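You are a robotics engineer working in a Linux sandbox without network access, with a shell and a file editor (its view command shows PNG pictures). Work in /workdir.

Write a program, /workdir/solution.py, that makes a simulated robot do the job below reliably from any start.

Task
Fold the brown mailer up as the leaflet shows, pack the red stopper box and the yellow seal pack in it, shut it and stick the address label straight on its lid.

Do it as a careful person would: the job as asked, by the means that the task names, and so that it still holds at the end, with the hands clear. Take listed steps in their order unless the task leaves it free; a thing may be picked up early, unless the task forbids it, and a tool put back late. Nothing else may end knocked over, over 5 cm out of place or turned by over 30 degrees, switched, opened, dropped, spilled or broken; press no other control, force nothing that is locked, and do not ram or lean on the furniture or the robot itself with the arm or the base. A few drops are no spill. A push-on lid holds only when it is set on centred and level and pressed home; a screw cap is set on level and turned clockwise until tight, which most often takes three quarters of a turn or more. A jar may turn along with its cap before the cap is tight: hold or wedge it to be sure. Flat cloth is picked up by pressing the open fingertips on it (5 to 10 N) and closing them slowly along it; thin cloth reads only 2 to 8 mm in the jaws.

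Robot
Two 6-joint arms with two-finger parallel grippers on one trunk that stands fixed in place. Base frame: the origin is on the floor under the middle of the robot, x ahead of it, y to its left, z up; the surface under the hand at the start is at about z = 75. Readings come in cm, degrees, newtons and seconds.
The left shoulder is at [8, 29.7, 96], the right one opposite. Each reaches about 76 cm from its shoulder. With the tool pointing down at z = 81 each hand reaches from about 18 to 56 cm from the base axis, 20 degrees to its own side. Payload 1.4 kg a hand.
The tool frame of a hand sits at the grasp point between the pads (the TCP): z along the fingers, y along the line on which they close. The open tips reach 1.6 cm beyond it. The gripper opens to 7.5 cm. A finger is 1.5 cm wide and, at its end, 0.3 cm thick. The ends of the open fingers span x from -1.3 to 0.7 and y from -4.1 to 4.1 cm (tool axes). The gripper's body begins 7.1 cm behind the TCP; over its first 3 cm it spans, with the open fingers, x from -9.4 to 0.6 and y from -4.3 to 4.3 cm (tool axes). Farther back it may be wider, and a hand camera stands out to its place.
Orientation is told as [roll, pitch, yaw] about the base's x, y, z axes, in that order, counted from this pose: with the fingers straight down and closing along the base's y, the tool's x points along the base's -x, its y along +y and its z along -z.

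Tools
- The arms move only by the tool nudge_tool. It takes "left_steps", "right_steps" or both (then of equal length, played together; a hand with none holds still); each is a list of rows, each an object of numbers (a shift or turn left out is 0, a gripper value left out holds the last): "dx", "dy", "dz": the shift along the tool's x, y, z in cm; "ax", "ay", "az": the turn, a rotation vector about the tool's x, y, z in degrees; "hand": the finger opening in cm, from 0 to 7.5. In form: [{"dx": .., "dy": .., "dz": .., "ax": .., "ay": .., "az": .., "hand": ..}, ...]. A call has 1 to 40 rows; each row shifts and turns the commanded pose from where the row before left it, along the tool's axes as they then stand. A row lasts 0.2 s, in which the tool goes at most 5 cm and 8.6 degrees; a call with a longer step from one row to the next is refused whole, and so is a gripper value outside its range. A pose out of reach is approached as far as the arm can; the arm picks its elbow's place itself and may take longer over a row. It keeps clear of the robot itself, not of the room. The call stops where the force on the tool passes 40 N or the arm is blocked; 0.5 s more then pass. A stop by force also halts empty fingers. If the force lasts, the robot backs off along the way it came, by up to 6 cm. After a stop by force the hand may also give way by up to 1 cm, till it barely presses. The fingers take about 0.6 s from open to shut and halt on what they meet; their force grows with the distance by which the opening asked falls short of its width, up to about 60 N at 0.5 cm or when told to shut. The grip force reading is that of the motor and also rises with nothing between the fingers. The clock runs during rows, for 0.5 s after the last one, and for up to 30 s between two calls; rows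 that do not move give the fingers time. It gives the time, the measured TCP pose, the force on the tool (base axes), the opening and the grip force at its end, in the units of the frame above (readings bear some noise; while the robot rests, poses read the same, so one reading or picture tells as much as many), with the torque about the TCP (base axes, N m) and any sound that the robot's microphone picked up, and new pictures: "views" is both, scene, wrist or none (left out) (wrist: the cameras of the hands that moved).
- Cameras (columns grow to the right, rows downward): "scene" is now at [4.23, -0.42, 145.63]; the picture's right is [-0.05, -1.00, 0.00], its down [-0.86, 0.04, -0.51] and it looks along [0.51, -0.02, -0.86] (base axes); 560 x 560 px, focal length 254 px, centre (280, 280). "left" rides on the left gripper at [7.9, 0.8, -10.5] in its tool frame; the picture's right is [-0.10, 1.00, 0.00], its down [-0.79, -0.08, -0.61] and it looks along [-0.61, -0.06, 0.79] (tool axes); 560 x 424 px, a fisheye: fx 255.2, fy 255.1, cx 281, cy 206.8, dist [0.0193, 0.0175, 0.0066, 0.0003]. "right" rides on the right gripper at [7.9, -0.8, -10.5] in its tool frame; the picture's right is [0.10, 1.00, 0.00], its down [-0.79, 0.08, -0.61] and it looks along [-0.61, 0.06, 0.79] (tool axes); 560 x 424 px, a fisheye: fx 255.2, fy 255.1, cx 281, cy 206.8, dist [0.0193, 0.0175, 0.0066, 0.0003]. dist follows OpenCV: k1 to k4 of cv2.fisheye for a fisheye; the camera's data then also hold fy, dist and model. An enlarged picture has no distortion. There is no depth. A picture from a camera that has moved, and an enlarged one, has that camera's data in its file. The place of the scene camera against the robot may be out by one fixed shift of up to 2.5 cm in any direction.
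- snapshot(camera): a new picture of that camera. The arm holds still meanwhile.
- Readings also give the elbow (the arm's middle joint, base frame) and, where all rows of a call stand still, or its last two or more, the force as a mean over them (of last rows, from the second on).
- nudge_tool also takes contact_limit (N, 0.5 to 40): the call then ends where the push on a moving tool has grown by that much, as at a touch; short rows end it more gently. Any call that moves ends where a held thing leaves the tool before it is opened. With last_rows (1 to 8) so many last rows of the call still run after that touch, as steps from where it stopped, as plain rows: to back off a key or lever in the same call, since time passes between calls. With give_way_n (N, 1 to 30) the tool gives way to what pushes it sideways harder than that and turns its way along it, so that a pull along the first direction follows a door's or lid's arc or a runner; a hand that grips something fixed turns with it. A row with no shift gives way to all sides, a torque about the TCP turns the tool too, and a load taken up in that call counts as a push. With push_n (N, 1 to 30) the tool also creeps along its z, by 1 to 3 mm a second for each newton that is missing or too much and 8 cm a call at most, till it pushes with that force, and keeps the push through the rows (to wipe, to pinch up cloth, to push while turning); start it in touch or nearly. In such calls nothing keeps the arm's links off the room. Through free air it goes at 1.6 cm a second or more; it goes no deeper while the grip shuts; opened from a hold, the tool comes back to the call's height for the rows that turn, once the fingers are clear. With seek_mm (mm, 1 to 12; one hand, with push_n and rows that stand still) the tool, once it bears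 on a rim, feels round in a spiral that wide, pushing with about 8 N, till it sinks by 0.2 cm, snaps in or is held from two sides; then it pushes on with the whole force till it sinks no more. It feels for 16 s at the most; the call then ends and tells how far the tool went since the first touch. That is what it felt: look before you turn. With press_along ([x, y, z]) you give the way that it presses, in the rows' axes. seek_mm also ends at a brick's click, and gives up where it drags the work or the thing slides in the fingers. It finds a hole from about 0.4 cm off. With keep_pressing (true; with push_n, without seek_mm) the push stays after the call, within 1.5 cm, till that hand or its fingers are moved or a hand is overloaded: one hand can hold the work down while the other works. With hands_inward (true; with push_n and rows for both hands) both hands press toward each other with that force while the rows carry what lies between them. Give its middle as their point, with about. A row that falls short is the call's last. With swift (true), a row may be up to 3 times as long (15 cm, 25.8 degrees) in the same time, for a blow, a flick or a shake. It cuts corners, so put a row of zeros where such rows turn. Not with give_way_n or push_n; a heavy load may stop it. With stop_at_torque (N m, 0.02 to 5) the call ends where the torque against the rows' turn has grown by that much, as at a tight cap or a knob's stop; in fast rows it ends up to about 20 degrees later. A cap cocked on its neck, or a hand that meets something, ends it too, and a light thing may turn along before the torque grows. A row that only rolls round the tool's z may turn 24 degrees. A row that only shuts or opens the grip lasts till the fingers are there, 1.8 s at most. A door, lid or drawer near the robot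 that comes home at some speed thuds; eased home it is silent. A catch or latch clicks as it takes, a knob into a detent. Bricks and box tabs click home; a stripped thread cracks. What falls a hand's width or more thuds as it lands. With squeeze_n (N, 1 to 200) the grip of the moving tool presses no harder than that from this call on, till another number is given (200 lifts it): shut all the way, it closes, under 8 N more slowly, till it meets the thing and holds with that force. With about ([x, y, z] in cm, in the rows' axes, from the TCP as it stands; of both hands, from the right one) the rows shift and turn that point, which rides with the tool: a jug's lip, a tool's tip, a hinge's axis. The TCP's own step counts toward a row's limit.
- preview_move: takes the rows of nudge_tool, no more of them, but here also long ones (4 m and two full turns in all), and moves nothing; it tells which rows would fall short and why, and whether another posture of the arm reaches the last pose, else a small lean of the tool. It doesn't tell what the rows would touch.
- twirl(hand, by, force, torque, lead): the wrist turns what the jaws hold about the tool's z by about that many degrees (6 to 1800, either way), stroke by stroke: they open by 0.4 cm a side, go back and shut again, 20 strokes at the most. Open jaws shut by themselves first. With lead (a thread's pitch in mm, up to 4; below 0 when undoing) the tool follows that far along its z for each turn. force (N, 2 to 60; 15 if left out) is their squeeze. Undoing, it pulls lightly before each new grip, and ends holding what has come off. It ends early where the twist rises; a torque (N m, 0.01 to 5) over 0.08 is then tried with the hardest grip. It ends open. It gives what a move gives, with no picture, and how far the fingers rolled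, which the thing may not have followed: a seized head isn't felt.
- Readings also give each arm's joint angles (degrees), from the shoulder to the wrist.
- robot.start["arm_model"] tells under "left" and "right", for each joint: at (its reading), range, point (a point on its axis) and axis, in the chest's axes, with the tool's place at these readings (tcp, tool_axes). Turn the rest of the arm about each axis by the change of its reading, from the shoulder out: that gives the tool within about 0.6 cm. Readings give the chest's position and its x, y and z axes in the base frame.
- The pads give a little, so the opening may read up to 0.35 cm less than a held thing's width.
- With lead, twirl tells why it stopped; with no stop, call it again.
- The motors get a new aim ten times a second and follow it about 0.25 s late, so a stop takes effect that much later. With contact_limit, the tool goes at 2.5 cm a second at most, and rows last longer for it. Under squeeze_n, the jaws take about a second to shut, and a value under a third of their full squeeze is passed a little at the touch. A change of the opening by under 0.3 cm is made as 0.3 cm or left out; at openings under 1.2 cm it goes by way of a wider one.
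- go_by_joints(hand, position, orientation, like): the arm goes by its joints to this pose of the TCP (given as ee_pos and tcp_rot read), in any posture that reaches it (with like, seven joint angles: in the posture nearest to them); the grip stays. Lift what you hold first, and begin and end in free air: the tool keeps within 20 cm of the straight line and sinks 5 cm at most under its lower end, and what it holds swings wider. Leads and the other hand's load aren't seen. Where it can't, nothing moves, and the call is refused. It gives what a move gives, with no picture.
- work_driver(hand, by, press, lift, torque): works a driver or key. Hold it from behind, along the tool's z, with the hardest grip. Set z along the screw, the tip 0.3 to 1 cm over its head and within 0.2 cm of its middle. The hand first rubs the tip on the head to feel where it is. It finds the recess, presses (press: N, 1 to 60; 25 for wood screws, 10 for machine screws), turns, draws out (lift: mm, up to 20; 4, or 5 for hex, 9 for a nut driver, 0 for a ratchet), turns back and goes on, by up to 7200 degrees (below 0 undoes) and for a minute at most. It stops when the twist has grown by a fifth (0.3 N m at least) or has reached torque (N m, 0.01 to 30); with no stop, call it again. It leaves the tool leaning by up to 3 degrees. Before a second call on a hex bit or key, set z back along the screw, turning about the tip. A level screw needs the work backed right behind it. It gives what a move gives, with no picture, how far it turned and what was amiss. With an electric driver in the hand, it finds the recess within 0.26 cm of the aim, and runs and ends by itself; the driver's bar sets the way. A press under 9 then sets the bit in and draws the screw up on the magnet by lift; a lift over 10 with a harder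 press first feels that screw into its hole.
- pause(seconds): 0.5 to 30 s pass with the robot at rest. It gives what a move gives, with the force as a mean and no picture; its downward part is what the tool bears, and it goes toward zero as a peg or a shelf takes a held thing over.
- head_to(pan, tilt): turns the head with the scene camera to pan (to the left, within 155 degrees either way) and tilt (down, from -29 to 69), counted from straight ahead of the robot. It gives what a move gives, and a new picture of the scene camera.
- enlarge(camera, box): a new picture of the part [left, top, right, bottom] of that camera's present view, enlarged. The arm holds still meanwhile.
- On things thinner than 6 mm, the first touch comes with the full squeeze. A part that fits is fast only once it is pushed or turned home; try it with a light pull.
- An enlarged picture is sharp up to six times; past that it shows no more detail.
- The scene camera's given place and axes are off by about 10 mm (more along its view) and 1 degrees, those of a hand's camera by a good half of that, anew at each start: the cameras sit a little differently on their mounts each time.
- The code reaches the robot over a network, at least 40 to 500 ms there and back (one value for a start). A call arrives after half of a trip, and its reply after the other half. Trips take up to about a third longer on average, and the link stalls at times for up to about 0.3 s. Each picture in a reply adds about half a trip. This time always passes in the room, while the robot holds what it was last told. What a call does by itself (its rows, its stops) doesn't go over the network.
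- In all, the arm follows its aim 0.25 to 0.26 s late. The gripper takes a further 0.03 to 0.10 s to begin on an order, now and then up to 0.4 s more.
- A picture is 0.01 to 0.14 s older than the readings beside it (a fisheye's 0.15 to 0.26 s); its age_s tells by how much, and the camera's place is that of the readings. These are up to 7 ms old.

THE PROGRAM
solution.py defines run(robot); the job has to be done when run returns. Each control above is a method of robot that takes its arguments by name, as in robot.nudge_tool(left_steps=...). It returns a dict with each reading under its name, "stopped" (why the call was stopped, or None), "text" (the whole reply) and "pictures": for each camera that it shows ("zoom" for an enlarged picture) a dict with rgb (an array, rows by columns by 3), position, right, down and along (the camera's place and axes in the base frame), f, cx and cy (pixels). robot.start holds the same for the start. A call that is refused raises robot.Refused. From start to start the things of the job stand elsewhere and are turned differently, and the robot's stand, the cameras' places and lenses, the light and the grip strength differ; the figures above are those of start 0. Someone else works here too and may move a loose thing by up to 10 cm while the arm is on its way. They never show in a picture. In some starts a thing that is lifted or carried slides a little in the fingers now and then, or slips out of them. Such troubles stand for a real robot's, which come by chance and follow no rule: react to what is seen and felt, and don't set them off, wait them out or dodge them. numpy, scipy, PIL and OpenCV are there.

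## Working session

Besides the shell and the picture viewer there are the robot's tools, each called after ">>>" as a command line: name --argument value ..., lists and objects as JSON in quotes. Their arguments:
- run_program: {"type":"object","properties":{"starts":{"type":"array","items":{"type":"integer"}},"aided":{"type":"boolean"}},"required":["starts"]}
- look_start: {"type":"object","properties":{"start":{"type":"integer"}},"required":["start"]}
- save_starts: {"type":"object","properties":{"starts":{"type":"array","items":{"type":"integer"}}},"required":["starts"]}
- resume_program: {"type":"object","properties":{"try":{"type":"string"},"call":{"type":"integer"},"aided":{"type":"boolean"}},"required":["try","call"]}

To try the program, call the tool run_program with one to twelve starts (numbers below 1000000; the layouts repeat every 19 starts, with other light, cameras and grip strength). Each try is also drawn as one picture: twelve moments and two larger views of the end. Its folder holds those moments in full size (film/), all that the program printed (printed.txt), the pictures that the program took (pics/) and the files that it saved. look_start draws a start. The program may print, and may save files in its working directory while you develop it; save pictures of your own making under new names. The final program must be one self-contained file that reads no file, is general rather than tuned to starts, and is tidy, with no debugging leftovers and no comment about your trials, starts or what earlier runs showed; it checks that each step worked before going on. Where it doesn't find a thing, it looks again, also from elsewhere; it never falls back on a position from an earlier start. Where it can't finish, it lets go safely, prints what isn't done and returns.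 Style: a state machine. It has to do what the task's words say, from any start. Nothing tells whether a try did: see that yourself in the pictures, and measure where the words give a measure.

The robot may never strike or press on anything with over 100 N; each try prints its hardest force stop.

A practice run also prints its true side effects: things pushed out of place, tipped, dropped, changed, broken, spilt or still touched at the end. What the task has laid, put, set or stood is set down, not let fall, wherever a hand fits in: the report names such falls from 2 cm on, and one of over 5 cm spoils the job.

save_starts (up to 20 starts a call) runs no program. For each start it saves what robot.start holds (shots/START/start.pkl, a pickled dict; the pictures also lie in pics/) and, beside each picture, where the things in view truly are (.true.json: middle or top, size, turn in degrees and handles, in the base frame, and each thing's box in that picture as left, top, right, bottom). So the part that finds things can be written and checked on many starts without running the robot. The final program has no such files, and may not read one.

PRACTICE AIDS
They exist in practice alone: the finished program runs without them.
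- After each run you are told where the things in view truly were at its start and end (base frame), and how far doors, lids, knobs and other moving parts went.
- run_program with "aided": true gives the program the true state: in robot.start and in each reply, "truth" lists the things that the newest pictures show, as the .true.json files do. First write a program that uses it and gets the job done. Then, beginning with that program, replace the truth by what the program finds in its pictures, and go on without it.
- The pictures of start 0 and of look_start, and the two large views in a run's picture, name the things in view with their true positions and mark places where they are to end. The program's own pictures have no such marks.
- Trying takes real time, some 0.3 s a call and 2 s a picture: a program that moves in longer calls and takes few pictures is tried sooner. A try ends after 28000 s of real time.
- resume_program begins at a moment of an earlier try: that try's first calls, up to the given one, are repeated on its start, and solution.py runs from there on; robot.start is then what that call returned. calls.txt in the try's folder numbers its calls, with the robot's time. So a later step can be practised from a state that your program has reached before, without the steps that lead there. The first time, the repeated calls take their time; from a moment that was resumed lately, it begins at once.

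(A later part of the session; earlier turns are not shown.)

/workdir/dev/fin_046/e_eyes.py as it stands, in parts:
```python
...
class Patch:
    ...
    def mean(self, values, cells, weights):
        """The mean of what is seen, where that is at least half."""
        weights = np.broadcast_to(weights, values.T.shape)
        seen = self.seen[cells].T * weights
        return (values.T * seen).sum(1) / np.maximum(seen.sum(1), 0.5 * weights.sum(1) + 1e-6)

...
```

```bash
cd /workdir/dev; cat fin/f_moves.py
```

```text
# A stroke is a speed (cm a row) and the poses that a hand passes at that speed.
CREASE = 1.6
EAR = 8.5
HINGE = vec(6.25, 0, 7.2)
LID, TUCK = 12.0, 6.56
SEATS = {"yellow seal pack": -3.3, "red stopper box": 3.1}
POSTURES = (((38, 8, 10), (0, 30, 15)), ((33, 12, 10), (-60, 0, 0)), ((40, 10, 12), (90, 25, 0)),
            ((36, 10, 10), (0, 0, 22)), ((30, 4, 12), (0, 20, 0)))


def poses_of(strokes):
    return [pose for _, way in strokes for pose in way]


def arc(radius, angle, behind=0.0):
    """A point on a panel raised by angle, or that far behind its face: how far along the table, and how high."""
    a = np.radians(angle)
    return vec(radius * np.cos(a) + behind * np.sin(a), radius * np.sin(a) - behind * np.cos(a))


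def hold_down(side, spot, lean, force, height=1.5):
    """The shut fingertips press on the flat card."""
    above, near, on = (side.tip((*spot, z), lean) for z in (9, height, CARD))
    return [(3, [above, near]), (0.6, [on, side.tip((*spot, CARD), lean, force=(0, 0, -force))])]


def peg_shove(hand, pair, start, goal):
    """One of two fingertips that stand in notches of the flat blank and take it along over the table."""
    mine, other = pair if hand == "left" else pair[::-1]

    def peg(place, out=0.0, height=0.0, squeeze=0.0, down=0.0, toward=None):
        spot = peg_spot(mine, place, out)
        force = squeeze * unit(peg_spot(other, place, out) - spot) - down * EZ
        if toward is not None:
            force += 2.2 * unit(peg_spot(mine, toward) - spot + 1e-6)
        return pushing(hand, peg_pose(hand, spot + EZ * height), force, spot + EZ * height)

    places = between(start, goal)
    return [(2, [peg(start, 2.5, 5), peg(start, 2.5, 1.3)]),
            (0.6, [peg(start, 2.5, down=5), peg(start, squeeze=3.5, down=5)]),
            (1.2, [peg(b, squeeze=1, down=5.5, toward=2 * b - a) for a, b in zip(places, places[1:])]),
            (1.5, [peg(goal, 1, down=1), peg(goal, 1.5, 2), peg(goal, 1.5, 7)])]


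def ear_hold(side, lean):
    return hold_down(side, (EAR, 5.5), (0, 15, lean), 15)


def ear_lift(side, lean, drag=5.0):
    """The outer fingertip comes along the table against a back ear's edge and drags it up."""
    def finger(w, z, out=7, force=None):
        return side.tip((EAR, w, z), (0, out, lean), 7.5, 1, force)

    rising = [finger(*arc(5.6, a) + (9.48, 0.3), 7 - 0.6 * a, (0, *arc(-drag, a, -1))) for a in range(7, 43, 7)]
    return [(3, [finger(16.4, 9), finger(16.4, 1.3)]),
            (0.5, [finger(16.4, 0, force=(0, 0, -3)), finger(15.1, 0, force=(0, -drag, -3))]),
            (0.6, rising),
            (3, [finger(15.2, 5, -15), finger(17, 6), side.tip((EAR, 17.3, 4), (0, 35, lean))])]


def ear_fold(side, lean):
    """The shut fingertips go under a lifted back ear and lay it over flat, so that it springs back upright."""
    def tip(w, z, out=35, force=None):
        return side.tip((EAR, w, z), (0, out, lean), force=force)

    over = [tip(*arc(4.2, a, 0.3) + (9.48, 0.12), 35 - max(0, a - 110) / 2, (0, *arc(0, a, -1.5)))
            for a in range(20, 171, 15)]
    return [(3, [tip(17.3, 4), tip(16.6, 1.2)]),
            (1, [tip(16, 0.3), tip(13.7, 0.4), *over, *[tip(5.5, 0.8, 5, (0, 0, -3))] * 3]),
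            (1.5, [tip(6, 3, 5), tip(9, 5, 10), tip(11, 9, 10)])]


def ear_grip(side, lean=25, wall=0):
    """The hand round an upright back ear, with the back wall at that angle."""
    u, z = arc(4.2, wall, -4.0)
    return Pose(side.at(6.15 + u, 9.48, z + 0.12), side.tool(0, 0, lean), 0)


def wall_grip(side):
    """The hand round a finished side wall."""
    return side.tip((0, 9.5, 3), (0, 0, 32))


def from_above(pose):
    return [opened(shifted(pose, 6 * EZ), 4), opened(pose, 4)]


def nose_up(side, pose):
    """Where a hand that holds a back ear has lifted the front wall off the table."""
    return swung(pose, side.at(13, 0, 0), turn(side.M @ EY, 12))


def wall_finger(side, u, z, force=None, back=45):
    return side.tip((u, 2, z), (90, 0, back, 20), 7.5, -1, force)


def wall_scoop(side):
    under = [wall_finger(side, u, z, back=back) for u, z, back in ((-13.5, 1.5, 38), (-11, 1.5, 45), (-9.1, 1.7, 45))]
    return [(3, [wall_finger(side, -14.7, 7, back=38)]), (1, under)]


def wall_prop(side):
    """The finger under the front wall's edge stands its ground while the base is pressed down."""
    return [wall_finger(side, -9.1, 1.7, force) for force in ((0.7, 0, 1), (2.6, 0, 4.3))]


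def front_hold(side):
    return hold_down(side, (-1.5, 5), (25, 25, 8), 18, 2.5)


def base_hold(side):
    return hold_down(side, (3, 3), (25, 24, 4), 20)


def wall_push(side, angle, radius=5.5, force=CREASE * 19 / 5.5, gap=0.0):
    """The near finger on the outer face of the front wall, which stands at angle."""
    (u, z), (fu, fz) = arc(radius, angle, gap + 0.3 + 1.2 * max(0, 1 - angle / 75)), arc(0, angle, -force)
    return wall_finger(side, -6.15 - u, z + 0.12, (-fu, 0, fz))


def wall_start(side):
    """The finger under the front wall gives its crease a first bend."""
    return [(1, [wall_push(side, angle) for angle in (35, 48, 60, 75, 85, 85, 85)]),
            (1.5, [wall_push(side, angle, force=0) for angle in (60, 42)] + [wall_push(side, 36, force=0, gap=1)])]


def wall_fold(side, start, again=False):
    """The near finger lays the front wall over from start, presses it and lets it spring back."""
    over = [wall_push(side, angle) for angle in range(45, 136, 15) if angle > start]
    away = [wall_finger(side, u, z) for u, z in ((-2, 3), (-5, 5.5), (-8, 8))]
    return [(1, [wall_push(side, start, force=0, gap=1.5)] + over),
            (0.6, [wall_push(side, 162, 6, 25)] * 26 if again else [wall_push(side, 160, 6, 20)] * 12),
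            (1.5, away + [side.tip((-8, 10, 13), (90, 20, 10), 7.5, -1)])]


def front_ear_fold(side, start):
    """The fingers gather a front ear from start, lay it against the front wall and bring it back square."""
    def pinch(angle, opening=0, radius=3.7, ahead=0, z=3.8):
        pose = side.tip((ahead - 6.15, 9.48 + radius, z), (-90, 0, 0), opening)
        return swung(pose, side.at(-6.15, 9.48, 0), turn(EZ, -side.sign * angle))

    gather = ((6, 2.8, -1.4), (4.5, 3, -1), (3, 3.3, -0.5), (1.5, 3.6, 0), (0, 3.7, 0), (0, 3.7, 0))
    back = [pinch(angle) for angle in (145, 125, 105, 77, 88)]
    return [(3, [pinch(start, 7.5, 2.7, -1.8, 10), pinch(start, 7.5, 2.7, -1.8)]),
            (1, [pinch(start, *step) for step in gather]),
            (1, [pinch(angle) for angle in np.linspace(start, 161, 11)] + [pinch(161)] * 3),
            (1.5, back + [pinch(88, 3), pinch(88, 3, z=9)])]


def back_wall_at(side, grip, start, angle, down=6.0, slide=0.0):
    """The hand that took a back ear with the wall at start, once it has the wall at angle and the base held down."""
    hinge = side.at(6.15 + slide, 9.48, 0.12)
    pose = swung(shifted(grip, side.along(slide, 0, 0)), hinge, turn(side.M @ -EY, angle - start))
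    lever = CREASE * 19 * min(1, angle / 14) / down
    return pushing(side.hand, pose, side.along(1.5 * (slide > 0), 0, -down), hinge - side.along(lever, 0, 0))


def leaned(side, pose, angle):
    """Where a hand that holds the mailer has lifted its other side by angle."""
    return swung(pose, side.at(0, 9.8, 0), turn(side.M @ EX, -side.sign * angle))


def side_scoop(side):
    above, down, under = (side.tip((-0.5, w, z), (0, 40, 15)) for w, z in ((27, 8), (26, 2.5), (22.4, 3)))
    return [(3, [above]), (1.5, [down, under])]


def side_roll(side):
    """The inner finger raises a side flap and turns it over the ears while the outer one keeps the wall upright."""
    rising = ((19.7, 7.4, 42, 2, 0.7, 0.7), (15.8, 10.5, 45, 5, 1.3, 0), (12, 11.3, 45, 6.7, 1.5, -0.5),
              (8.7, 11, 45, 6.7, 1.7, -1))
    way = [side.tip((-0.5, w, z), (0, out, 32), opening, -1, (0, -inward, up)) for w, z, out, opening, inward, up in rising]
    way += [side.tip((-0.5, 10, z), (0, out, 32), opening, 1, (0, -4, -2))
            for z, out, opening in ((5.2, 45, 6.7), (5, 27, 6.1), (4.4, 8, 5.4))]
    return [(1, way)]


def side_clinch(side):
    """The fingers slide down both faces of the rolled wall and shut on it, low down."""
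    down = [side.tip((u, 10, z), (0, 0, back), opening, 1, (0, -2, -3))
            for u, z, back, opening in ((-0.5, 3, 32, 4.8), (1.5, 1.7, 38, 4.6))]
    closing = [side.tip((1.5, 10, 1.9), (0, 0, 38), opening, 1) for opening in (3.5, 2.5, 1.5)]
    return [(0.8, down), (0.5, closing + [side.tip((1.5, 9.5, 1.9), (0, 0, 38))])]


def palm(side, force, opening=0, z=1.2):
    """The gripper's body presses on the top of a side wall."""
    pose = side.tip((1.5, 9.5, z), (0, 0, 38), opening)
    return pushing(side.hand, pose, -force * EZ, pose.p + pose.R @ vec(0.6, 0, -7.1))


def packing_way(grasp, place, v):
    """Poses that bring an item from the left of the open box over its wall, past the lid's wing, to above its seat."""
    return [setting(grasp, vec(*put(vec(u, across, 0), place)[:2], place[2]), height)
            for u, across, height in ((-1.5, 24, 10.7), (-2.6, 20, 10.7), (-2.6, v, 10.7), (0.4, v, 9.2))]


def slant(angle):
    """The direction that leans from the upright toward the robot by angle, in the mailer's axes."""
    return vec(-np.sin(np.radians(angle)), 0, np.cos(np.radians(angle)))


def wing_grip(side, wing, lid, opening=0, down=0.0, askew=0):
    """The hand round a wing that is folded by wing, with the lid lowered by lid."""
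    pose = swung(side.tip((6.25, 12.7, 15), (90, 27, 0), opening), side.at(6.25, 11.7, 0), turn(EZ, side.sign * askew))
    pose = swung(pose, side.at(6.25, 8.7, 0), turn(EZ, side.sign * wing))
    pose = swung(pose, side.at(*HINGE), turn(side.M @ EY, -lid))
    if not down:
        return pose
    return pushing(side.hand, pose, -down * EZ, side.at(6.25 - min(1, lid / 14) * CREASE * 8.7 / down, 8.7, 7.2))


def wing_fold(side, wing, lid):
    """A hand takes its wing, folds it in and lowers the lid with it."""
    around = wing_grip(side, wing, lid, 7, askew=20)
    gather = [wing_grip(side, wing + 20 * share, lid, opening, askew=20 - 20 * share)
              for share, opening in ((0, 5), (0.3, 3), (0.6, 1.5), (1, 0), (1, 0))]
    return [(3, [backed(around, 6), around]),
            (3, gather),
            (1.2, [wing_grip(side, angle, 0, down=1.5) for angle in np.linspace(wing + 20, 95, 7)]),
            (1.0, [wing_grip(side, 95, angle, down=2.5) for angle in np.linspace(0, 49, 6)])]


LID_TOUCH = vec(0.4, 0, 1.6)


def on_lid(side, lid, force=0.0, gap=0.0):
    """The shut fingertips on the lid's outer face, pushing it down."""
    point = side.at(*HINGE + 8.5 * slant(lid) + (0.15 + gap) * slant(lid - 90) + 2 * EY)
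    R = side.tool(0, 40, 0)
    push = force * (slant(lid + 90) - 0.35 * min(1, (90 - lid) / 30) * slant(lid))
    return pushing(side.hand, Pose(point - R @ LID_TOUCH, R, 0), side.along(*push), point)


def bracing(side, push=None, back=0.0, up=0.0):
    """The side of the shut fingers lies behind and on the lid's hinge, against what the other hand pushes."""
    point, R = side.at(6.4 + back, 2, 7.3 + up), side.tool(30, 45, 3 + up)
    pose = Pose(point - R @ vec(0.6, -0.7 * side.sign, -1.4), R, 0)
    return pose if push is None else pushing(side.hand, pose, side.along(-push, 0, -5), point)


def brace(side):
    return [(1.5, [bracing(side, None, 1, 5), bracing(side, None, 1.5, 0.5)]), (0.6, [bracing(side), bracing(side, 1.5)])]


def on_tuck(lid, tuck, along, gap=0.0):
    """A point on the tuck flap, or that far off its outer face, in the mailer's axes."""
    return HINGE + LID * slant(lid) + along * slant(lid + tuck) - gap * slant(lid + tuck + 90)


def tuck_start(side, lid, tuck):
    """The fingers take the tuck flap from the side and give its crease a first bend."""
    def pinch(lid, tuck, opening=0, force=0.0):
        along, out = side.along(*slant(lid + tuck)), side.along(0, 1, 0)
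        R = axes(-0.26 * out - 0.97 * along, 0.97 * out - 0.26 * along)
        p = side.at(*on_tuck(lid, tuck, 5.2) + 3 * EY)
        return pushing(side.hand, Pose(p, R, opening), side.along(*-force * slant(135)), p)

    bend = [pinch(lid + (45 - lid) * x, tuck + (36 - tuck) * x, force=1.5 * min(1, 2 * x)) for x in np.linspace(0, 1, 5)]
    return [(3, [backed(pinch(lid, tuck, 4), 6), pinch(lid, tuck, 4)]),
            (3, [pinch(lid, tuck)] * 4),
            (0.6, bend),
            (1.5, [pinch(45, 18), pinch(45, 18, 2), backed(pinch(45, 18, 2), 6)])]


def tuck_fold(side, lid, tuck):
    """The slanted edge of the shut fingers folds the tuck flap by its free edge, and so leaves the lid where it is."""
    def blade(lid, tuck, gap=0.0, lid_moment=0, share=0):
        lean = max(0, lid + tuck - 118)
        point = side.at(*on_tuck(lid, tuck, TUCK) + gap * slant(45 + lean) + EY)
        R = side.tool(0, 20, lean)
        across, a = 26 * share / TUCK, np.radians(max(tuck, 1))
        inward = np.clip((across * (TUCK + LID * np.cos(a)) - lid_moment) / (LID * np.sin(a)), 0, 14)
        force = across * slant(lid + tuck + 90) - inward * slant(lid + tuck)
        return pushing(side.hand, Pose(point - R @ vec(-2.6, 0, -0.4), R, 0), side.along(*force), point)

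    steps = ((47, 22, 12, 0.35), (48, 32, 15, 0.8), (49, 42, 15, 1), (48, 55, 12, 1), (46, 70, 10, 1), (45, 85, 5, 1),
             (44, 100, 5, 1), (44, 103, 5, 1), (44, 103, 5, 1))
    return [(3, [blade(lid, tuck, 3), blade(lid, tuck, 0.5)]),
            (0.6, [blade(a, t, 0, moment, share) for a, t, moment, share in steps if t > tuck]),
            (1.5, [blade(45, 80), blade(45, 60), blade(45, 45), blade(45, 45, 2)])]


TUCKED, TUCK_PUSH = 118, 5.35


def near_finger(side, point, lean, opening, force=(0, 0, 0), finger=-1):
    return side.tip(point - 1.5 * EY, (90, 0, lean, 25), opening, finger, force)


def tuck_spot(lid, tuck=TUCKED, gap=0.0):
    return on_tuck(lid, tuck, 4.3, 0.15 + gap)


def tuck_under(side, lid, tuck, goal):
    """The near finger pushes the tuck flap under the lid, which it brings to goal."""
    way = []
    for x in np.linspace(0, 1, 6):
        bent = tuck + (TUCKED - tuck) * x
        force = TUCK_PUSH * x * slant(goal + bent + 90) - 2 * np.sqrt(np.sin(3.14 * x)) * slant(goal + bent)
        way.append(near_finger(side, tuck_spot(lid + (goal - lid) * x, bent), 18 + 14 * x, 5.6, force))
    return [(3, [near_finger(side, tuck_spot(lid, tuck, gap), 18, 5.6) for gap in (4, 1)]), (0.6, way)]


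def lid_home(side, start):
    """The far finger presses the lid down from start."""
    def far(lid, radius, lean, opening, force):
        point = HINGE + radius * slant(lid) + 0.15 * slant(lid - 90)
        return near_finger(side, point, lean, opening, force * slant(lid + 90) * (0.5, 1, 1), 1)

    return [(0.5, [far(start + 1, 8, 30, 5, 6), far(start + 2, 8, 18, 6, 6), far(start + 4, 8.3, 10, 7.5, 6)]),
            (0.6, [far(80, 8.6, 8, 7.5, 7), far(90, 9, 5, 7.5, 8)] + [far(90, 9, 5, 7.5, 15)] * 5)]


Held = namedtuple("Held", "axes tip")


def label_pinch(label, azimuth, pitch, bite=2.1):
    """The hand round the label's free end, and how it then has the label: its axes in the tool's, and the fingertips."""
    M = turn(EZ, label[2])
    ahead = turn(EZ, azimuth) @ M[:, 0]
    level = axes(ahead, np.cross(EZ, ahead))
    R, tip = turn(level[:, 0], pitch) @ level, vec(bite - LABEL[0] / 2, -azimuth / 25, 0)
    return Pose(put(tip + EZ * FEEDER[2], label) - R @ TIP, R, 0), Held(level.T @ M, tip)


def label_take(label, pinch):
    ahead, along = unit(pinch.R[:, 2] * (1, 1, 0)), turn(EZ, label[2]) @ EX
    return [(3, [opened(shifted(pinch, -distance * ahead), 4.5) for distance in (4.5, 3)]),
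            (1, [opened(pinch, 4.5)]),
            (0.5, [shifted(pinch, 2 * EZ - along)]),
            (1, [shifted(pinch, 6 * EZ - along)])]


def label_over(place, held, pitch, share, lift, opening=0):
    """The hand that has the label over the lid, far end down by pitch, with that share of its length drawn out."""
    length = LABEL[0] / 2 - held.tip[0]
    tip = put(vec(LABEL[0] / 2 - share * length, held.tip[1] - 1.75, 7.5 + lift * length), place)
    R = turn(EZ, place[2]) @ turn(EY, pitch) @ held.axes.T
    return Pose(tip - R @ TIP, R, opening)


def label_shown(place, held):
    """Where the scene camera has the label in view, with the lid behind it."""
    return label_over(place, held, 22, 1.1, 0.8)


def label_lay(place, held):
    """The label's far end meets the lid first, and the rest is rolled onto it."""
    def at(share, lift, opening=0):
        return label_over(place, held, 35, share, lift, opening)

    return [(1.5, [at(0.82, 0.85)]),
            (0.5, [at(0.82, 0.57), at(0.93, 0.35), at(0.986, 0.14)]),
            (0.5, [at(0.986, 0.18, 1.3)] * 3 + [at(1.39, 0.18, 1.3)]),
            (3, [at(1.53, 1.1, 1.3)])]


def dab(side, u, v, force=6):
    """The shut fingertips press on a spot of the shut lid."""
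    near, on = (side.tip((u, v, z), (70, 35, 5)) for z in (8.75, 7.5))
    return [near, on, side.tip((u, v, 7.5), (70, 35, 5), force=(0, 0, -force))]


def sides(place):
    return Side.of("left", place), Side.of("right", place)


def back_ear_needs(hand, lean, place):
    side, other = Side.of(hand, place), Side.of(OTHER[hand], place)
    return [Need(hand, poses_of(ear_lift(side, lean) + ear_fold(side, lean)), poses_of(ear_hold(other, lean))),
            Need(hand, from_above(ear_grip(side)))]


def both_ears_needs(place):
    return [need for hand in SIDE for need in back_ear_needs(hand, 4, place)]


FRONT_WALL_WAYS = list(itertools.product(("right", "left"), (25, 35, 42)))


def wall_fold_needs(hand, place):
    side, other = Side.of(hand, place), Side.of(OTHER[hand], place)
    return [Need(hand, poses_of(wall_fold(side, 36)), poses_of(base_hold(other)))]


def front_wall_needs(hand, lean, place):
    side, other = Side.of(hand, place), Side.of(OTHER[hand], place)
    grip = ear_grip(other, lean)
    return [Need(hand, poses_of(wall_scoop(side)), from_above(grip) + [nose_up(other, grip)]),
            Need(hand, poses_of(wall_start(side)), poses_of(front_hold(other))), *wall_fold_needs(hand, place)]


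def front_ears_needs(place):
    left, right = sides(place)
    grip = ear_grip(left, -2)
    return [Need("left", poses_of(front_ear_fold(left, 10))[::3], from_above(ear_grip(right, 8))),
            Need("right", poses_of(front_ear_fold(right, 10))[::3], from_above(grip)),
            Need("right", from_above(ear_grip(right, 5, 37)), [back_wall_at(left, grip, 0, 38)])]


def side_needs(hand, grip, tilt, place):
    side, other = Side.of(hand, place), Side.of(OTHER[hand], place)
    return [Need(hand, poses_of(side_scoop(side)), [leaned(other, grip, tilt)]),
            Need(hand, poses_of(side_roll(side) + side_clinch(side)) + [palm(side, 14)], [grip])]


def left_side_needs(place):
    right = Side.of("right", place)
    return side_needs("left", back_wall_at(right, ear_grip(right, 5, 37), 37, 88, 4), 15, place)


def right_side_needs(place):
    return side_needs("right", wall_grip(Side.of("left", place)), 20, place)


def lid_needs(place):
    left, right = sides(place)
    closing = tuck_start(right, 45, 0) + tuck_fold(right, 45, 12) + tuck_under(right, 44, 50, 44) + lid_home(right, 67)
    return [Need("left", poses_of(wing_fold(left, 0, 0))[::2] + [on_lid(left, lid, 4) for lid in (47, 66)]),
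            Need("right", poses_of(wing_fold(right, 0, 0))[::2]),
            Need("right", poses_of(closing)[::2], poses_of(brace(left))),
            Need("left", [pose for v in SEATS.values() for pose in packing_way(PACKING[0], place, v)[1:]]),
            Need("right", poses_of(label_lay(place, label_pinch(place, 35, 20)[1])), dab(left, 2, -0.5))]
```

```bash
cd /workdir/dev; cat > /tmp/w2.py <<'E'
import sys,glob,re,pickle,numpy as np,collections
S=collections.defaultdict(list);P=collections.defaultdict(list)
for d in sorted(glob.glob('/workdir/runs/04[56]_start*')+[g for a in sys.argv[1:] for g in glob.glob('/workdir/runs/%s_start*'%a)]):
    try: L=pickle.load(open(d+'/log.pkl','rb'))
    except Exception: continue
    st=None;k=0
    for l in open(d+'/log.txt'):
        m=re.match(r'(\d+) == (\w+)',l)
        if m: st=m[2];k=0
        m=re.match(r'(\d+)   look ([\d.]+) (\[.*?\])(.*)',l)
        if m:
            k+=1;T={t['name'].replace('brown mailer','').strip():t for t in L[int(m[1])-1][2].get('truth',[])}
            if '' in T:
                p=eval(m[3]);t=T[''];P[st].append((p[0]-t['centre'][0],p[1]-t['centre'][1],(p[2]-t['yaw']-90+180)%360-180,float(m[2]),d[-3:]+':'+m[1]))
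            names=re.findall(r' ([a-z ]+) (-?\d+)',m[4])
            for n,v in names:
                if n in T and 'now' in T[n]: S[st,'+'.join(x[0].replace('left ','').replace('right ','')[:7] for x in names)[:22],k==1,n.replace('left ','').replace('right ','')].append((int(v)-T[n]['now'],d[-3:]+':'+m[1]))
for k,v in S.items():
    e=np.array([x[0] for x in v]);w=sorted(v,key=lambda x:-abs(x[0]))[:3]
    print(k,len(e),'m %.1f sd %.1f'%(e.mean(),e.std()),[(round(a),b) for a,b in w if abs(a)>5])
for k,v in P.items():
    e=np.array([x[:4] for x in v]);print(k,len(e),e.mean(0).round(1),e.std(0).round(1),abs(e[:,:3]).max(0).round(1),e[:,3].min())
E
python /tmp/w2.py
```

```text
('fold_back_ears', 'back ea', False, 'back ear') 45 m 0.4 sd 1.2 []
('fold_back_ears', 'back ea+back ea', True, 'back ear') 102 m 1.3 sd 1.0 []
('raise_front_wall', 'front w', True, 'front wall') 10 m 0.0 sd 1.4 []
('raise_front_wall', 'front w', False, 'front wall') 47 m -1.4 sd 0.7 []
('raise_front_wall', 'front e+front e', False, 'front ear') 42 m 1.0 sd 1.3 []
('fold_front_ears', 'front e+front e', True, 'front ear') 126 m -0.4 sd 1.7 []
('roll_left_side', 'back wa+outer w+wall t', True, 'outer wall') 40 m 0.4 sd 0.8 []
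('roll_left_side', 'back wa+outer w+wall t', True, 'wall top') 41 m 3.4 sd 4.4 [(20, '584:175'), (12, '764:210'), (11, '570:190')]
('roll_left_side', 'back wa+outer w+wall t', True, 'inner wall') 34 m 0.8 sd 4.3 [(14, '583:204'), (12, '777:237'), (8, '763:240')]
('roll_left_side', 'back wa', False, 'back wall') 61 m 0.4 sd 1.8 []
('roll_left_side', 'outer w', False, 'outer wall') 21 m 1.9 sd 2.0 []
('roll_left_side', 'wall to+inner w', False, 'wall top') 21 m -14.3 sd 12.6 [(-50, '584:201'), (-49, '578:202'), (-28, '775:202')]
('roll_left_side', 'wall to+inner w', False, 'inner wall') 21 m 14.1 sd 19.3 [(45, '574:190'), (44, '764:193'), (42, '762:205')]
('roll_right_side', 'outer w+wall to+inner ', True, 'outer wall') 15 m -0.2 sd 0.7 []
('roll_right_side', 'outer w+wall to+inner ', True, 'wall top') 20 m 0.7 sd 0.9 []
('roll_right_side', 'outer w+wall to+inner ', True, 'inner wall') 20 m -0.4 sd 0.8 []
('roll_right_side', 'outer w', False, 'outer wall') 20 m 2.2 sd 0.6 []
('roll_right_side', 'wall to+inner w', False, 'wall top') 20 m -14.9 sd 9.5 [(-41, '763:255'), (-34, '767:231'), (-21, '775:231')]
('roll_right_side', 'wall to+inner w', False, 'inner wall') 20 m 36.0 sd 19.9 [(62, '762:247'), (62, '586:229'), (62, '766:242')]
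('shut_lid', 'lid+tuck fl+lid win+li', True, 'lid') 34 m 0.2 sd 0.8 []
('shut_lid', 'lid+tuck fl+lid win+li', True, 'tuck flap') 38 m -1.0 sd 1.2 []
('shut_lid', 'lid+tuck fl+lid win+li', True, 'lid wing') 38 m -9.4 sd 10.1 [(-24, '582:433'), (-24, '586:338'), (-24, '763:363')]
('shut_lid', 'lid', False, 'lid') 56 m -0.0 sd 2.0 [(-8, '778:334'), (-7, '767:324')]
('shut_lid', 'lid+tuck fl', False, 'lid') 37 m 1.2 sd 1.0 []
('shut_lid', 'lid+tuck fl', False, 'tuck flap') 37 m -1.7 sd 7.3 [(19, '575:329'), (19, '775:336'), (18, '761:323')]
('stick_label', 'lid', True, 'lid') 36 m -0.1 sd 0.0 []
('roll_left_side', 'back wa+outer w+wall t', True, 'back wall') 3 m -18.9 sd 0.5 [(-20, '574:206'), (-19, '574:202'), (-19, '574:204')]
survey 24 [ 0.4  0.2 -0.1  0.8] [1.  0.8 0.6 0.1] [2.4 2.1 1. ] 0.68
fold_back_ears 267 [-0.1 -0.1 -0.9  0.8] [0.8 0.9 9.2 0.1] [ 7.6  8.8 86.9] 0.08
raise_front_wall 158 [-0.1  0.   0.   0.8] [0.1 0.1 0.4 0.1] [0.5 0.3 1.2] 0.59
fold_front_ears 203 [-0.1  0.   0.   0.8] [0.1 0.1 0.4 0. ] [0.4 0.3 1.2] 0.67
roll_left_side 191 [-0.   0.3  0.4  0.7] [0.3 2.6 3.3 0.1] [ 2.3 21.2 26.1] 0.05
roll_right_side 141 [-0.1 -0.   0.1  0.7] [0.1 0.2 0.5 0. ] [0.4 0.5 1.7] 0.58
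pack 121 [-0.1 -0.1  0.1  0.8] [0.1 0.1 0.3 0. ] [0.4 0.4 1. ] 0.73
shut_lid 149 [-0.1 -0.1 -0.   0.8] [0.1 0.1 0.4 0. ] [0.4 0.4 1.2] 0.71
stick_label 54 [-0.1 -0.   0.   0.8] [0.1 0.1 0.4 0. ] [0.3 0.3 1.1] 0.83
```

```bash
cd /workdir/dev; cat fin/b_shape.py
```

```text
NAMES = list(PANELS)
CHAINS = {"base": []}
for _name in NAMES[1:]:
    CHAINS[_name] = CHAINS[PANELS[_name][0]] + [_name]


def panel_map(scale=10):
    """Which panel lies at each place of the flat blank."""
    labels = np.full((80 * scale, 80 * scale), -1, np.int8)
    for i, name in enumerate(NAMES):
        cv2.fillPoly(labels, [np.round((PANELS[name][3][:, 1::-1] + 40) * scale).astype(np.int32)], i)
    return labels


def rim_samples(step=0.6):
    """Points along the panels' outlines: the panel, the place, and the directions along and out of the rim."""
    rows = []
    for i, name in enumerate(NAMES):
        outline = PANELS[name][3]
        for a, b in zip(outline, np.roll(outline, -1, 0)):
            along = unit(b - a)
            out = np.cross(along, EZ) * np.sign(np.cross(along, EZ) @ (a - outline.mean(0)))
            count = max(1, round(np.linalg.norm(b - a) / step))
            rows += [np.r_[i, a + (b - a) * (k + 0.5) / count, along, out] for k in range(count)]
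    rows = np.array(rows)
    return rows[:, 0].astype(int), rows[:, 1:4], rows[:, 4:7], rows[:, 7:]


PANEL_MAP = panel_map()
RIM = rim_samples()


class View:
    """A picture, with the camera's place put right."""

    def __init__(self, picture, fix, arms=None, tint=None):
        R, shift = fix
        self.picture, self.arms = picture, arms
        self.position = R @ np.array(picture["position"]) + shift
        self.axes = R @ np.column_stack([picture["right"], picture["down"], picture["along"]])
        self.f, self.centre = picture["f"], vec(picture["cx"] - 0.5, picture["cy"] - 0.5)
        self.logs = np.log(cv2.GaussianBlur(picture["rgb"].astype(np.float32), (0, 0), 0.8) + 6)
        self.light, hues = self.logs.mean(2), -np.diff(self.logs)
        self.tint = self.tint_of(hues) if tint is None else tint
        self.hues = hues - self.tint[0]
        self.brown = self.hues.sum(2) / self.tint[1]

    def tint_of(self, hues):
        """The hue of the gray table, and how much warmer the card is."""
        hues = self.sample(hues, ground((25, -25), (65, 32), 0.5)).reshape(-1, 2)
        warm = hues.sum(1)
        card = warm > np.percentile(warm, 10) + 0.35
        gray = np.median(hues[~card], 0)
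        return gray, np.median(warm[card]) - gray.sum() if card.any() else 0.55

    def scale(self, point):
        """Pixels to the cm at a point."""
        return self.f / ((point - self.position) @ self.axes[:, 2])

    def project(self, points):
        local = (np.asarray(points, float) - self.position) @ self.axes
        if self.picture.get("model") != "fisheye":
            return local[..., :2] / local[..., 2:] * self.f + self.centre
        off_axis = np.linalg.norm(local[..., :2], axis=-1, keepdims=True) + 1e-9
        angle = np.arctan2(off_axis, local[..., 2:])
        angle *= np.polyval([*self.picture["dist"][::-1], 1], angle ** 2)
        return local[..., :2] / off_axis * angle * self.f + self.centre

    def sample(self, image, points):
        pixels = self.project(points).astype(np.float32)
        return cv2.remap(image, pixels[..., 0], pixels[..., 1], cv2.INTER_LINEAR, borderMode=cv2.BORDER_REPLICATE)

    def shows(self, points):
        """Which points lie in the picture and are not hidden by the arms."""
        pixels = self.project(points)
        inside = ((pixels > 4) & (pixels < np.array(self.light.shape[::-1]) - 5)).all(1)
        inside &= points[:, 0] > DECK[0] + 2.5 + (DECK[1] - points[:, 2]) / 7
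        inside &= np.linalg.norm(pixels - self.centre, axis=1) < 1.05 * self.f if "dist" in self.picture else True
        centres, radii = self.arms[0] - self.position, self.arms[1]
        rays = points - self.position
        far = np.linalg.norm(rays, axis=1, keepdims=True)
        depth = rays / far @ centres.T
        hidden = ((centres ** 2).sum(1) - depth ** 2 < radii ** 2) & (depth < far + 1) & (depth > radii + 3)
        return inside & ~hidden.any(1)


class Shape:
    """The mailer in the room: the place and axes of its base and the angle of each crease."""

    def __init__(self, origin, M, angles):
        self.origin, self.M, self.angles = origin, M, dict(angles)
        placed = placements(origin, M, angles)
        self.R = np.array([placed[name][0] for name in NAMES])
        self.t = np.array([placed[name][1] for name in NAMES])

    def bent(self, changes):
        return Shape(self.origin, self.M, {**self.angles, **changes})

    def first_hit(self, eye, points):
        """The first panel on the line of sight to each point (or -1), and how far before the point it lies."""
        start = np.einsum("kji,kj->ki", self.R, eye - self.t)[:, None]
        rays = (points - eye) @ self.R
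        share = -start[..., 2] / np.where(np.abs(rays[..., 2]) < 1e-6, 1e-6, rays[..., 2])
        cells = np.clip((start[..., :2] + rays[..., :2] * share[..., None] + 40) * 10 + 0.5, 0, 799).astype(int)
        hit = PANEL_MAP[cells[..., 0], cells[..., 1]] == np.arange(len(NAMES))[:, None]
        hit &= share > 0
        share = np.where(hit, share, 9)
        before = (1 - share.min(0)) * np.linalg.norm(points - eye, axis=1)
        return np.where(hit.any(0), share.argmin(0), -1), before

    def edges(self, view):
        """The rim points that the picture should show: panel, place, direction across, and if on the outline."""
        panel = RIM[0]
        points, along, out = (np.einsum("nij,nj->ni", self.R[panel], x) for x in RIM[1:])
        points, normal = points + self.t[panel], self.R[panel, :, 2]
        across = np.cross(points - view.position, along)
        size = np.linalg.norm(across, axis=1, keepdims=True)
        across *= np.where((across * out).sum(1, keepdims=True) < 0, -1, 1) / size
        next_to, cover = self.first_hit(view.position, points + across * 0.1)
        beside, gap = self.first_hit(view.position, points + across * 0.45)
        outline = beside < 0
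        level = (np.abs((self.R[beside, :, 2] * normal).sum(1)) > 0.9) & (np.abs(gap) < 0.6)
        spread = size[:, 0] / np.linalg.norm(points - view.position, axis=1)
        keep = np.where(outline, next_to < 0, ~level & (cover < 0.5) & (gap < 0.5) & bool(self.angles))
        keep &= (np.arange(len(points)) * 0.618 % 1 < spread) & view.shows(points)
        points = points + across * (outline * np.abs((across * normal).sum(1)) * CARD / 2)[:, None]
        return panel[keep], points[keep], across[keep], outline[keep]

    def levers(self, panel, points, creases):
        """How the points move with a shift (cm) and a turn (degrees) of the whole, and with each crease."""
        moves = [np.broadcast_to(axis, points.shape) for axis in np.eye(3)]
        moves += [np.radians(np.cross(axis, points - self.origin)) for axis in np.eye(3)]
        for name in creases:
            i, (_, point, axis, _) = NAMES.index(name), PANELS[name]
            rides = np.array([name in CHAINS[other] for other in NAMES])[panel, None]
            moves.append(rides * np.radians(np.cross(self.R[i] @ axis, points - self.R[i] @ point - self.t[i])))
        return np.stack(moves, 1)


def evidence(view, points, across, outline, reach):
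    """Offsets across the expected edges, and how much the picture looks like such an edge at each."""
    offsets = np.arange(-reach - 0.1, reach + 0.11, 0.05)
    line = points[:, None] + across[:, None] * offsets[:, None]
    brown, light = np.clip(view.sample(view.brown, line), 0, 1.1), view.sample(view.light, line)
    step = np.clip((brown[:, :-4] - brown[:, 4:]) / 0.5, 0, 1.3) * np.clip(brown[:, :-4] / 0.5, 0, 1)
    shade = np.tanh(np.abs(light[:, :-4] - light[:, 4:]) / 0.25)
    shade *= np.clip(np.minimum(brown[:, :-4], brown[:, 4:]) / 0.3 - 1, 0, 1)
    return offsets[2:-2], np.where(outline[:, None], step, 0.7 * shade)


def support(view, shape, slack=0.15):
    """The sum over the expected edge points of how well the picture meets them, and their number."""
    panel, *edge = shape.edges(view)
    if not len(panel):
        return 0, 0
    return np.minimum(evidence(view, *edge, slack)[1].max(1), 1).sum(), len(panel)


def refine(view, shape, doubt, loose, widths=(0.6, 0.4, 0.25, 0.15, 0.1)):
    """Pull the shape onto the picture's edges.

    doubt tells how far the base may be shifted and turned, loose how far each crease may be off.
    Gives the new shape and the doubt that is left, in the same order.
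    """
    prior = 1 / np.square(np.r_[doubt, list(loose.values())] + 1e-4)
    moved, known = np.zeros(len(prior)), np.diag(prior)
    for width in widths:
        panel, points, across, outline = shape.edges(view)
        if len(panel) < 8:
            break
        J = np.einsum("nkj,nj->nk", shape.levers(panel, points, loose), across)
        offsets, met = evidence(view, points, across, outline, 0.2 + 2.5 * width)
        step = np.zeros(len(prior))
        for _ in range(6):
            pull = met ** 3 * np.exp(-0.5 * ((offsets - (J @ step)[:, None]) / width) ** 2)
            total = pull.sum(1) + 1e-9
            weight = total / (total + 0.8) / (0.25 + width) ** 2
            known = J.T * weight @ J + np.diag(prior)
            step = np.linalg.solve(known, J.T @ (weight * (pull @ offsets) / total) - prior * moved)
        moved += step
        angles = {name: shape.angles.get(name, 0) + change for name, change in zip(loose, step[6:])}
        shape = Shape(shape.origin + step[:3], from_rotvec(step[3:6]) @ shape.M, {**shape.angles, **angles})
    return shape, np.sqrt(np.diag(np.linalg.inv(known)))


def locate(view, shape, reach, turns):
    """The shift along the table and the turn at which the shape's outline covers the most brown card."""
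    cell = 0.5
    half = 36 + reach
    grid = ground(shape.origin[:2] - half, shape.origin[:2] + half, cell)
    brown = view.sample(view.brown, grid)
    field = np.clip(brown * 2.5 - 1.25, -1, 1) * view.shows(grid.reshape(-1, 3)).reshape(brown.shape)
    best, size = (-np.inf, shape), round(72 / cell)
    for angle in turns:
        turned = Shape(shape.origin, turn(EZ, angle) @ shape.M, shape.angles)
        mask = np.zeros((size, size), np.uint8)
        for name, R, t in zip(NAMES, turned.R, turned.t):
            rays = PANELS[name][3] @ R.T + t - view.position
            shadow = view.position + rays * (TABLE - view.position[2]) / rays[:, 2:] - shape.origin
            cv2.fillPoly(mask, [np.round((shadow[:, 1::-1] + 36) / cell * 8).astype(np.int32)], 1, shift=3)
        template = 2.0 * mask - cv2.dilate(mask, np.ones((11, 11), np.uint8))
        score = cv2.matchTemplate(field.astype(np.float32), template.astype(np.float32), cv2.TM_CCORR)
        shift = vec(*np.unravel_index(score.argmax(), score.shape)) * cell - reach
        worth = score.max() / np.abs(template).sum()
        if worth > best[0]:
            best = worth, Shape(shape.origin + vec(*shift, 0), turned.M, shape.angles)
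    return best


def agreement(view, shape):
    met, count = support(view, shape)
    return met - 0.3 * count


def share_met(view, shape):
    met, count = support(view, shape)
    return met / max(count, 30)


def fit(view, shape, ranges, reach=5):
    """The shape that suits the picture best: near the given one, with some creases free within ranges."""
    steady = {name: 1.5 for name, angle in shape.angles.items() if abs(angle) > 8}
    on_table = (1.5, 1.5, 0, 0, 0, 4)
    unsure = {**steady, **{name: (high - low) / 4 for name, (low, high) in ranges.items()}}
    starts = (shape, locate(view, shape, reach, range(-3 * reach, 3 * reach + 1, 3))[1])
    results = []
    for guess in starts:
        if results and np.linalg.norm(guess.origin - results[0][1].origin) < 0.5:
            break
        guess = Shape(*(lambda s: (s.origin, s.M))(refine(view, guess, on_table, unsure)[0]), shape.angles)
        for name, (low, high) in list(ranges.items()) * min(2, len(ranges)):
            trials = [guess.bent({name: angle}) for angle in np.arange(low, high + 1, 2.5)]
            guess = max(trials, key=lambda s: agreement(view, s) - abs(s.angles[name] - shape.angles.get(name, 0)) / 20)
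        guess, doubt = refine(view, guess, on_table, {**steady, **dict.fromkeys(ranges, 4)}, (0.25, 0.15, 0.1))
        results.append((agreement(view, guess), guess, doubt))
    return max(results, key=lambda result: result[0])
```

```bash
cd /workdir/dev; sed -n 1,150p fin/a_core.py; cat build.py; cat /tmp/ed.py
```

```text
"""Fold the mailer, pack it, shut it and label it."""
import contextlib
import functools
import itertools
import re
from collections import Counter, namedtuple

import cv2
import numpy as np
from scipy import ndimage
from scipy.optimize import least_squares
from scipy.spatial import cKDTree
from scipy.spatial.distance import cdist
from scipy.spatial.transform import Rotation
from scipy.special import expit


class Trouble(Exception):
    """A step did not go as it should."""


class OutOfReach(Trouble):
    """The robot would not take a hand as far as it was asked to."""


Pose = namedtuple("Pose", "p R opening", defaults=(None,))

SIDE = {"left": 1, "right": -1}
OTHER = {"left": "right", "right": "left"}
DOWN = np.diag([-1.0, 1.0, -1.0])
EX, EY, EZ = np.eye(3)


def vec(*a):
    return np.array(a, float)


def unit(v):
    return np.asarray(v, float) / np.linalg.norm(v)


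def turn(axis, degrees):
    return cv2.Rodrigues(np.asarray(axis, float) * np.radians(degrees))[0]


def rotvec(R):
    return Rotation.from_matrix(R).as_rotvec(degrees=True)


def from_rotvec(v):
    return Rotation.from_rotvec(v, degrees=True).as_matrix()


def from_rpy(rpy):
    return Rotation.from_euler("xyz", rpy, degrees=True).as_matrix() @ DOWN


def heading(v):
    return np.degrees(np.arctan2(v[1], v[0]))


def wrap(a):
    return (a + 180.0) % 360.0 - 180.0


def axes(z, x):
    """Tool axes with the fingers along z and the tool's x as near to x as can be."""
    z = unit(z)
    x = unit(np.asarray(x, float) - z * np.dot(x, z))
    return np.column_stack([x, np.cross(z, x), z])


JOINT_LOW = vec(-148, -88, 2, -88, 2, -118)
JOINT_HIGH = vec(76, 118, 175, 88, 178, 118)  # the trunk stops the first joint long before its limit


def joints_for(hand, p, R, skew=0):
    """Joint angles (less skew) that put the TCP at p with axes R, and the least room (degrees) to a limit."""
    s = SIDE[hand]
    w = p - 16.63 * R[:, 2] - 4.4 * R[:, 0] - vec(6, 30 * s, 96)
    az = np.arctan2(w[1], w[0])
    radial, lateral = vec(np.cos(az), np.sin(az), 0), vec(-np.sin(az), np.cos(az), 0)
    z = R[:, 2]
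    q6 = np.arccos(np.clip(-s * z @ lateral, -1, 1))
    pitch = np.arctan2(z @ radial, z[2]) % (2 * np.pi)
    x0 = radial * np.cos(pitch) - EZ * np.sin(pitch)
    q7 = s * np.arctan2(-np.cross(x0, R[:, 0]) @ z, x0 @ R[:, 0])
    r, h = w @ radial - 2 - 7.4 * np.sin(pitch), w[2] - 7.4 * np.cos(pitch)
    upper, fore, bend = 26.4, np.hypot(24.5, 6), np.arctan2(6, 24.5)
    d = np.hypot(r, h)
    c = (d * d - upper ** 2 - fore ** 2) / (2 * upper * fore)
    elbow = np.arccos(np.clip(c, -1, 1))
    q2 = np.arctan2(r, h) - np.arctan2(fore * np.sin(elbow), upper + fore * np.cos(elbow))
    q4 = elbow + bend
    q = np.degrees([-s * az, q2, q4, pitch - q2 - q4, q6, q7]) - skew
    room = min((q - JOINT_LOW).min(), (JOINT_HIGH - q).min(), (upper + fore - d) * 10)
    return q, room


def chain(hand, q):
    """Points on and axes of the six joints, and the TCP's place and axes."""
    s = SIDE[hand]
    steps = (vec(6, 30 * s, 96), vec(2, 0, 0), vec(0, 0, 26.4), vec(-6, 0, 24.5), vec(0, 0, 7.4), vec(0, 0, 0))
    hinges = (-s * EZ, EY, EY, EY, -s * EX, EY)
    p, R, points, dirs = np.zeros(3), np.eye(3), [], []
    for step, hinge, angle in zip(steps, hinges, q):
        p = p + R @ step
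        points.append(p)
        dirs.append(R @ hinge)
        R = R @ turn(hinge, angle)
    return np.array(points), np.array(dirs), p + R @ vec(4.4, -16.63 * s, 0), R @ axes(-s * EY, EX)


def bent(hand, pose, turns):
    """Where the hand comes from pose if the arm's joints turn on by so many degrees."""
    q = joints_for(hand, pose.p, pose.R)[0]
    (p0, R0), (p1, R1) = chain(hand, q)[2:], chain(hand, q + turns)[2:]
    return Pose(pose.p + p1 - p0, R1 @ R0.T @ pose.R, pose.opening)


STIFFNESS = vec(80, 80, 80, 10, 10, 10)


def pushing(hand, pose, force, point):
    """The pose to ask for, so that the soft arm stands at pose and pushes with force at point."""
    points, dirs = chain(hand, joints_for(hand, pose.p, pose.R)[0])[:2]
    return bent(hand, pose, np.degrees(np.cross(dirs, (point - points) / 100) @ force / STIFFNESS))


def swung(pose, centre, T):
    return Pose(centre + T @ (pose.p - centre), T @ pose.R, pose.opening)


def shifted(pose, shift):
    return pose._replace(p=pose.p + shift)


def opened(pose, opening):
    return pose._replace(opening=opening)


def backed(pose, distance):
    return shifted(pose, -distance * pose.R[:, 2])


def apart(a, b):
    """The distance and the angle between two poses."""
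    return vec(np.linalg.norm(b.p - a.p), np.linalg.norm(rotvec(a.R.T @ b.R)))


# build.py FILE ... [-o OUT] : concatenate; with --final strip the notes
import sys,re
def source(files,final=False):
    s='\n\n'.join(open('/workdir/dev/'+f).read() for f in files)
    if final: s=re.sub(r'(?m)^\s*note\(.*\n','',s)
    return s
if __name__=='__main__':
    s=source([a for a in sys.argv[1:] if a[0]!='-'],'--final' in sys.argv);compile(s,'s','exec');open('/workdir/solution.py','w').write(s);print(len(s.split('\n')),'lines')
def sub(f,a,b,n=1):
    s=open('/workdir/dev/fin/'+f).read(); assert s.count(a)>=1,(f,a); assert n!=1 or s.count(a)==1,(f,a,s.count(a)); open('/workdir/dev/fin/'+f,'w').write(s.replace(a,b))
```

```bash
cd /workdir/runs; for d in 046_start*; do awk '/== pack 2/{f=1} /== shut_lid/{f=0} f' $d/log.txt | grep " item \| seat " | awk '{ if ($2=="item") printf "%s%s ", substr($3,1,1), $NF; else printf "%s ", $NF}'; echo; done | cut -c1-230; grep -h "wrist" 046_start*/log.txt | awk '{printf "%s ", $NF}'; echo; grep -c "make way" 046_start*/log.txt | tr '\n' ' '; grep -h '!!' 046_start*/log.txt | grep -v click | cut -c1-200
```

```text
y0.91 [-4.2,5.4,-5.8,-0.4] r0.87 [-7.6,-0.8,31.9,40.3] y0.91 [-4.2,5.4,-5.8,-0.4] r0.84 [-5.2,1.8,27.3,35.8] y0.93 [-4.2,5.4,-5.9,-0.6] r0.87 [-3.5,4.3,0.3,6.3] 
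y0.88 [-12.3,-2.0,26.9,33.9] y0.91 [-4.3,5.3,-5.4,-0.1] r0.88 [-25.0,-15.9,19.0,28.3] y0.91 [-4.3,5.3,-5.4,-0.1] r0.88 [-19.3,-10.2,15.6,25.0] y0.91 [-4.2,5.3,-5.7,-0.5] r0.88 [-3.4,4.2,0.5,6.2] 
y0.91 [-4.2,5.5,-5.6,-0.2] r0.88 [13.6,22.8,14.3,22.5] y0.91 [-4.1,5.5,-5.7,-0.3] r0.88 [-3.0,4.5,0.6,6.2] 
y0.91 [-3.9,5.8,-5.8,-0.3] r0.84 [-8.5,0.6,26.8,34.9] y0.92 [-3.9,5.7,-5.9,-0.4] r0.88 [-3.1,4.5,0.4,6.1] 
y0.91 [-4.1,5.5,-5.9,-0.5] r0.74 [-26.7,-19.8,10.0,18.4] y0.91 [-4.2,5.4,-5.8,-0.4] r0.87 [-16.4,-7.1,13.4,22.0] y0.92 [-4.1,5.5,-5.9,-0.5] r0.88 [-3.2,4.3,0.4,6.1] 
y0.92 [-4.0,5.6,-5.8,-0.5] r0.87 [4.7,12.4,21.4,27.3] y0.93 [-3.9,5.6,-5.8,-0.5] r0.91 [-3.2,4.4,0.4,6.0] 
y-0.07 y-0.06 y0.33 
y0.91 [-4.2,5.3,-5.7,-0.5] r0.18 r0.29 r0.25 [17.8,26.4,8.0,15.2] y0.93 [-4.2,5.3,-5.7,-0.4] r0.88 [-3.0,4.5,0.5,6.1] 
y0.90 [5.1,15.9,20.5,30.2] y0.91 [-4.5,5.1,-6.0,-0.6] r0.87 [21.6,30.5,14.7,24.0] y0.91 [-4.4,5.2,-6.0,-0.6] r0.85 [19.7,27.2,15.3,20.9] y0.92 [-4.5,5.1,-6.0,-0.6] r0.88 [-3.5,4.0,0.2,5.8] 
y0.84 [5.0,15.7,36.3,44.1] y0.91 [-4.2,5.4,-5.7,-0.5] r0.88 [-20.7,-11.3,35.5,44.5] y0.92 [-4.2,5.4,-5.9,-0.6] r0.89 [-3.8,4.2,0.2,6.5] 
y0.92 [-4.7,4.9,-5.8,-0.4] r0.88 [6.2,15.1,19.8,27.5] y0.92 [-4.6,5.0,-6.0,-0.6] r0.87 [-3.2,4.4,0.4,6.1] 
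y0.91 [-4.4,5.2,-5.7,-0.5] r0.89 [17.0,25.1,15.6,22.1] y0.93 [-4.4,5.1,-5.9,-0.7] r0.89 [-3.3,4.3,0.3,5.9] 
0.84 0.88 0.85 0.90 0.91 0.90 0.88 0.89 0.89 0.88 0.87 0.83 0.91 0.82 0.87 0.85 0.87 0.91 0.88 0.81 0.86 0.88 0.86 0.87 0.91 0.90 0.91 0.91 0.83 0.89 0.84 0.88 0.82 0.79 0.89 0.90 0.86 0.89 0.90 0.91 0.90 
046_start761/log.txt:0 046_start762/log.txt:0 046_start763/log.txt:0 046_start764/log.txt:1 046_start766/log.txt:0 046_start767/log.txt:0 046_start769/log.txt:0 046_start770/log.txt:0 046_start771/log.txt:0 046_start775/log.txt:0 046_start777/log.txt:0 046_start778/log.txt:1 191   !! left hand out of reach, approached as far as the arm can row 5 (row 5: the arm would meet the robot's body; short by 0.7 cm and 3.0 degrees)
194   !! left hand out of reach, approached as far as the arm can row 3 (row 3: the arm would meet the other arm; short by 0.4 cm and 2.0 degrees)
227   !! stopped stopped in row 3 (right hand): the held thing left the tool; the commanded pose is now the measured one
298   !! right hand out of reach, approached as far as the arm can row 1 (row 1: the arm would meet the robot's body; short by 0.4 cm and 0.0 degrees)
377   !! stopped stopped in row 1 (right hand): the held thing left the tool; the commanded pose is now the measured one
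252   !! stopped stopped in row 13 (left hand): the held thing left the tool; the commanded pose is now the measured one
219   !! left hand out of reach, approached as far as the arm can row 4 (row 4: the arm would meet the other arm; short by 0.5 cm and 2.0 degrees)
```

```bash
cd /workdir/runs; for f in $(grep -l "right hand): the held" 046_start*/log.txt); do echo $f; grep -B5 -A6 "right hand): the held" $f | cut -c1-150; done
```

```text
046_start764/log.txt
223   look 0.74 [43.8,5.4,0.7] right outer wall 14
224    . r t462 tip [42.9,0.3,81.5] F [-2.9,-3.8,3.6] o 5.41
225   T M [44.1,6.0,75.2] 0.0 0; Rinner 14; Rwall  100; Router 90; Rfear 90
225   look 0.70 [43.9,6.0,0.3] right wall top 87 right inner wall 17
226    . r t466 tip [44.1,-0.1,77.5] F [-0.2,1.4,5.6] o 4.46
227   !! stopped stopped in row 3 (right hand): the held thing left the tool; the commanded pose is now the measured one
227    . r t467 tip [44.2,-0.6,77.6] F [0.1,-0.2,-0.1] o 3.49
228    . l t469 tip [44.3,16.3,77.1] F [0.8,2.2,-0.1] o 0.90
228    . r t469 tip [44.8,-2.2,78.0] F [0.0,1.6,2.3] o 0.87
229   T M [44.5,6.0,75.2] 1.0 1; Rinner 110; Rbear 90; Rwall  70
229   look 0.80 [44.3,6.2,1.5]
230    . r t470 tip [44.8,-2.2,77.9] F [0.7,-0.4,1.5] o 0.87
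046_start766/log.txt
374 lag 50.01 [-0.7,0.0,0.0] [-2.6,0.0,-1.8]
375    . r t693 tip [40.9,7.0,84.8] F [-0.8,0.2,3.7] o 4.08
375 lag 57.01 [-0.2,0.0,0.1] [-2.6,0.0,-1.8]
376    . r t694 tip [40.6,7.0,83.7] F [-1.4,0.5,4.1] o 4.08
376 lag 64.01 [-0.1,0.0,0.0] [-2.6,0.0,-1.8]
377   !! stopped stopped in row 1 (right hand): the held thing left the tool; the commanded pose is now the measured one
377    . r t695 tip [40.5,7.1,83.5] F [-1.3,-0.9,0.6] o 4.08
378    . l t697 tip [50.1,6.4,78.2] F [2.5,-1.0,0.4] o 0.00
378    . r t697 tip [40.5,7.0,83.2] F [-2.3,-0.7,3.5] o 4.08
378 lag 67 [-0.0,0.0,-0.1] [-2.6,0.0,-1.8]
379    . l t700 tip [50.0,6.7,77.8] F [0.1,0.6,-0.3] o 0.00
379    . r t700 tip [38.0,6.6,83.0] F [-0.9,-1.9,1.8] o 7.50
```

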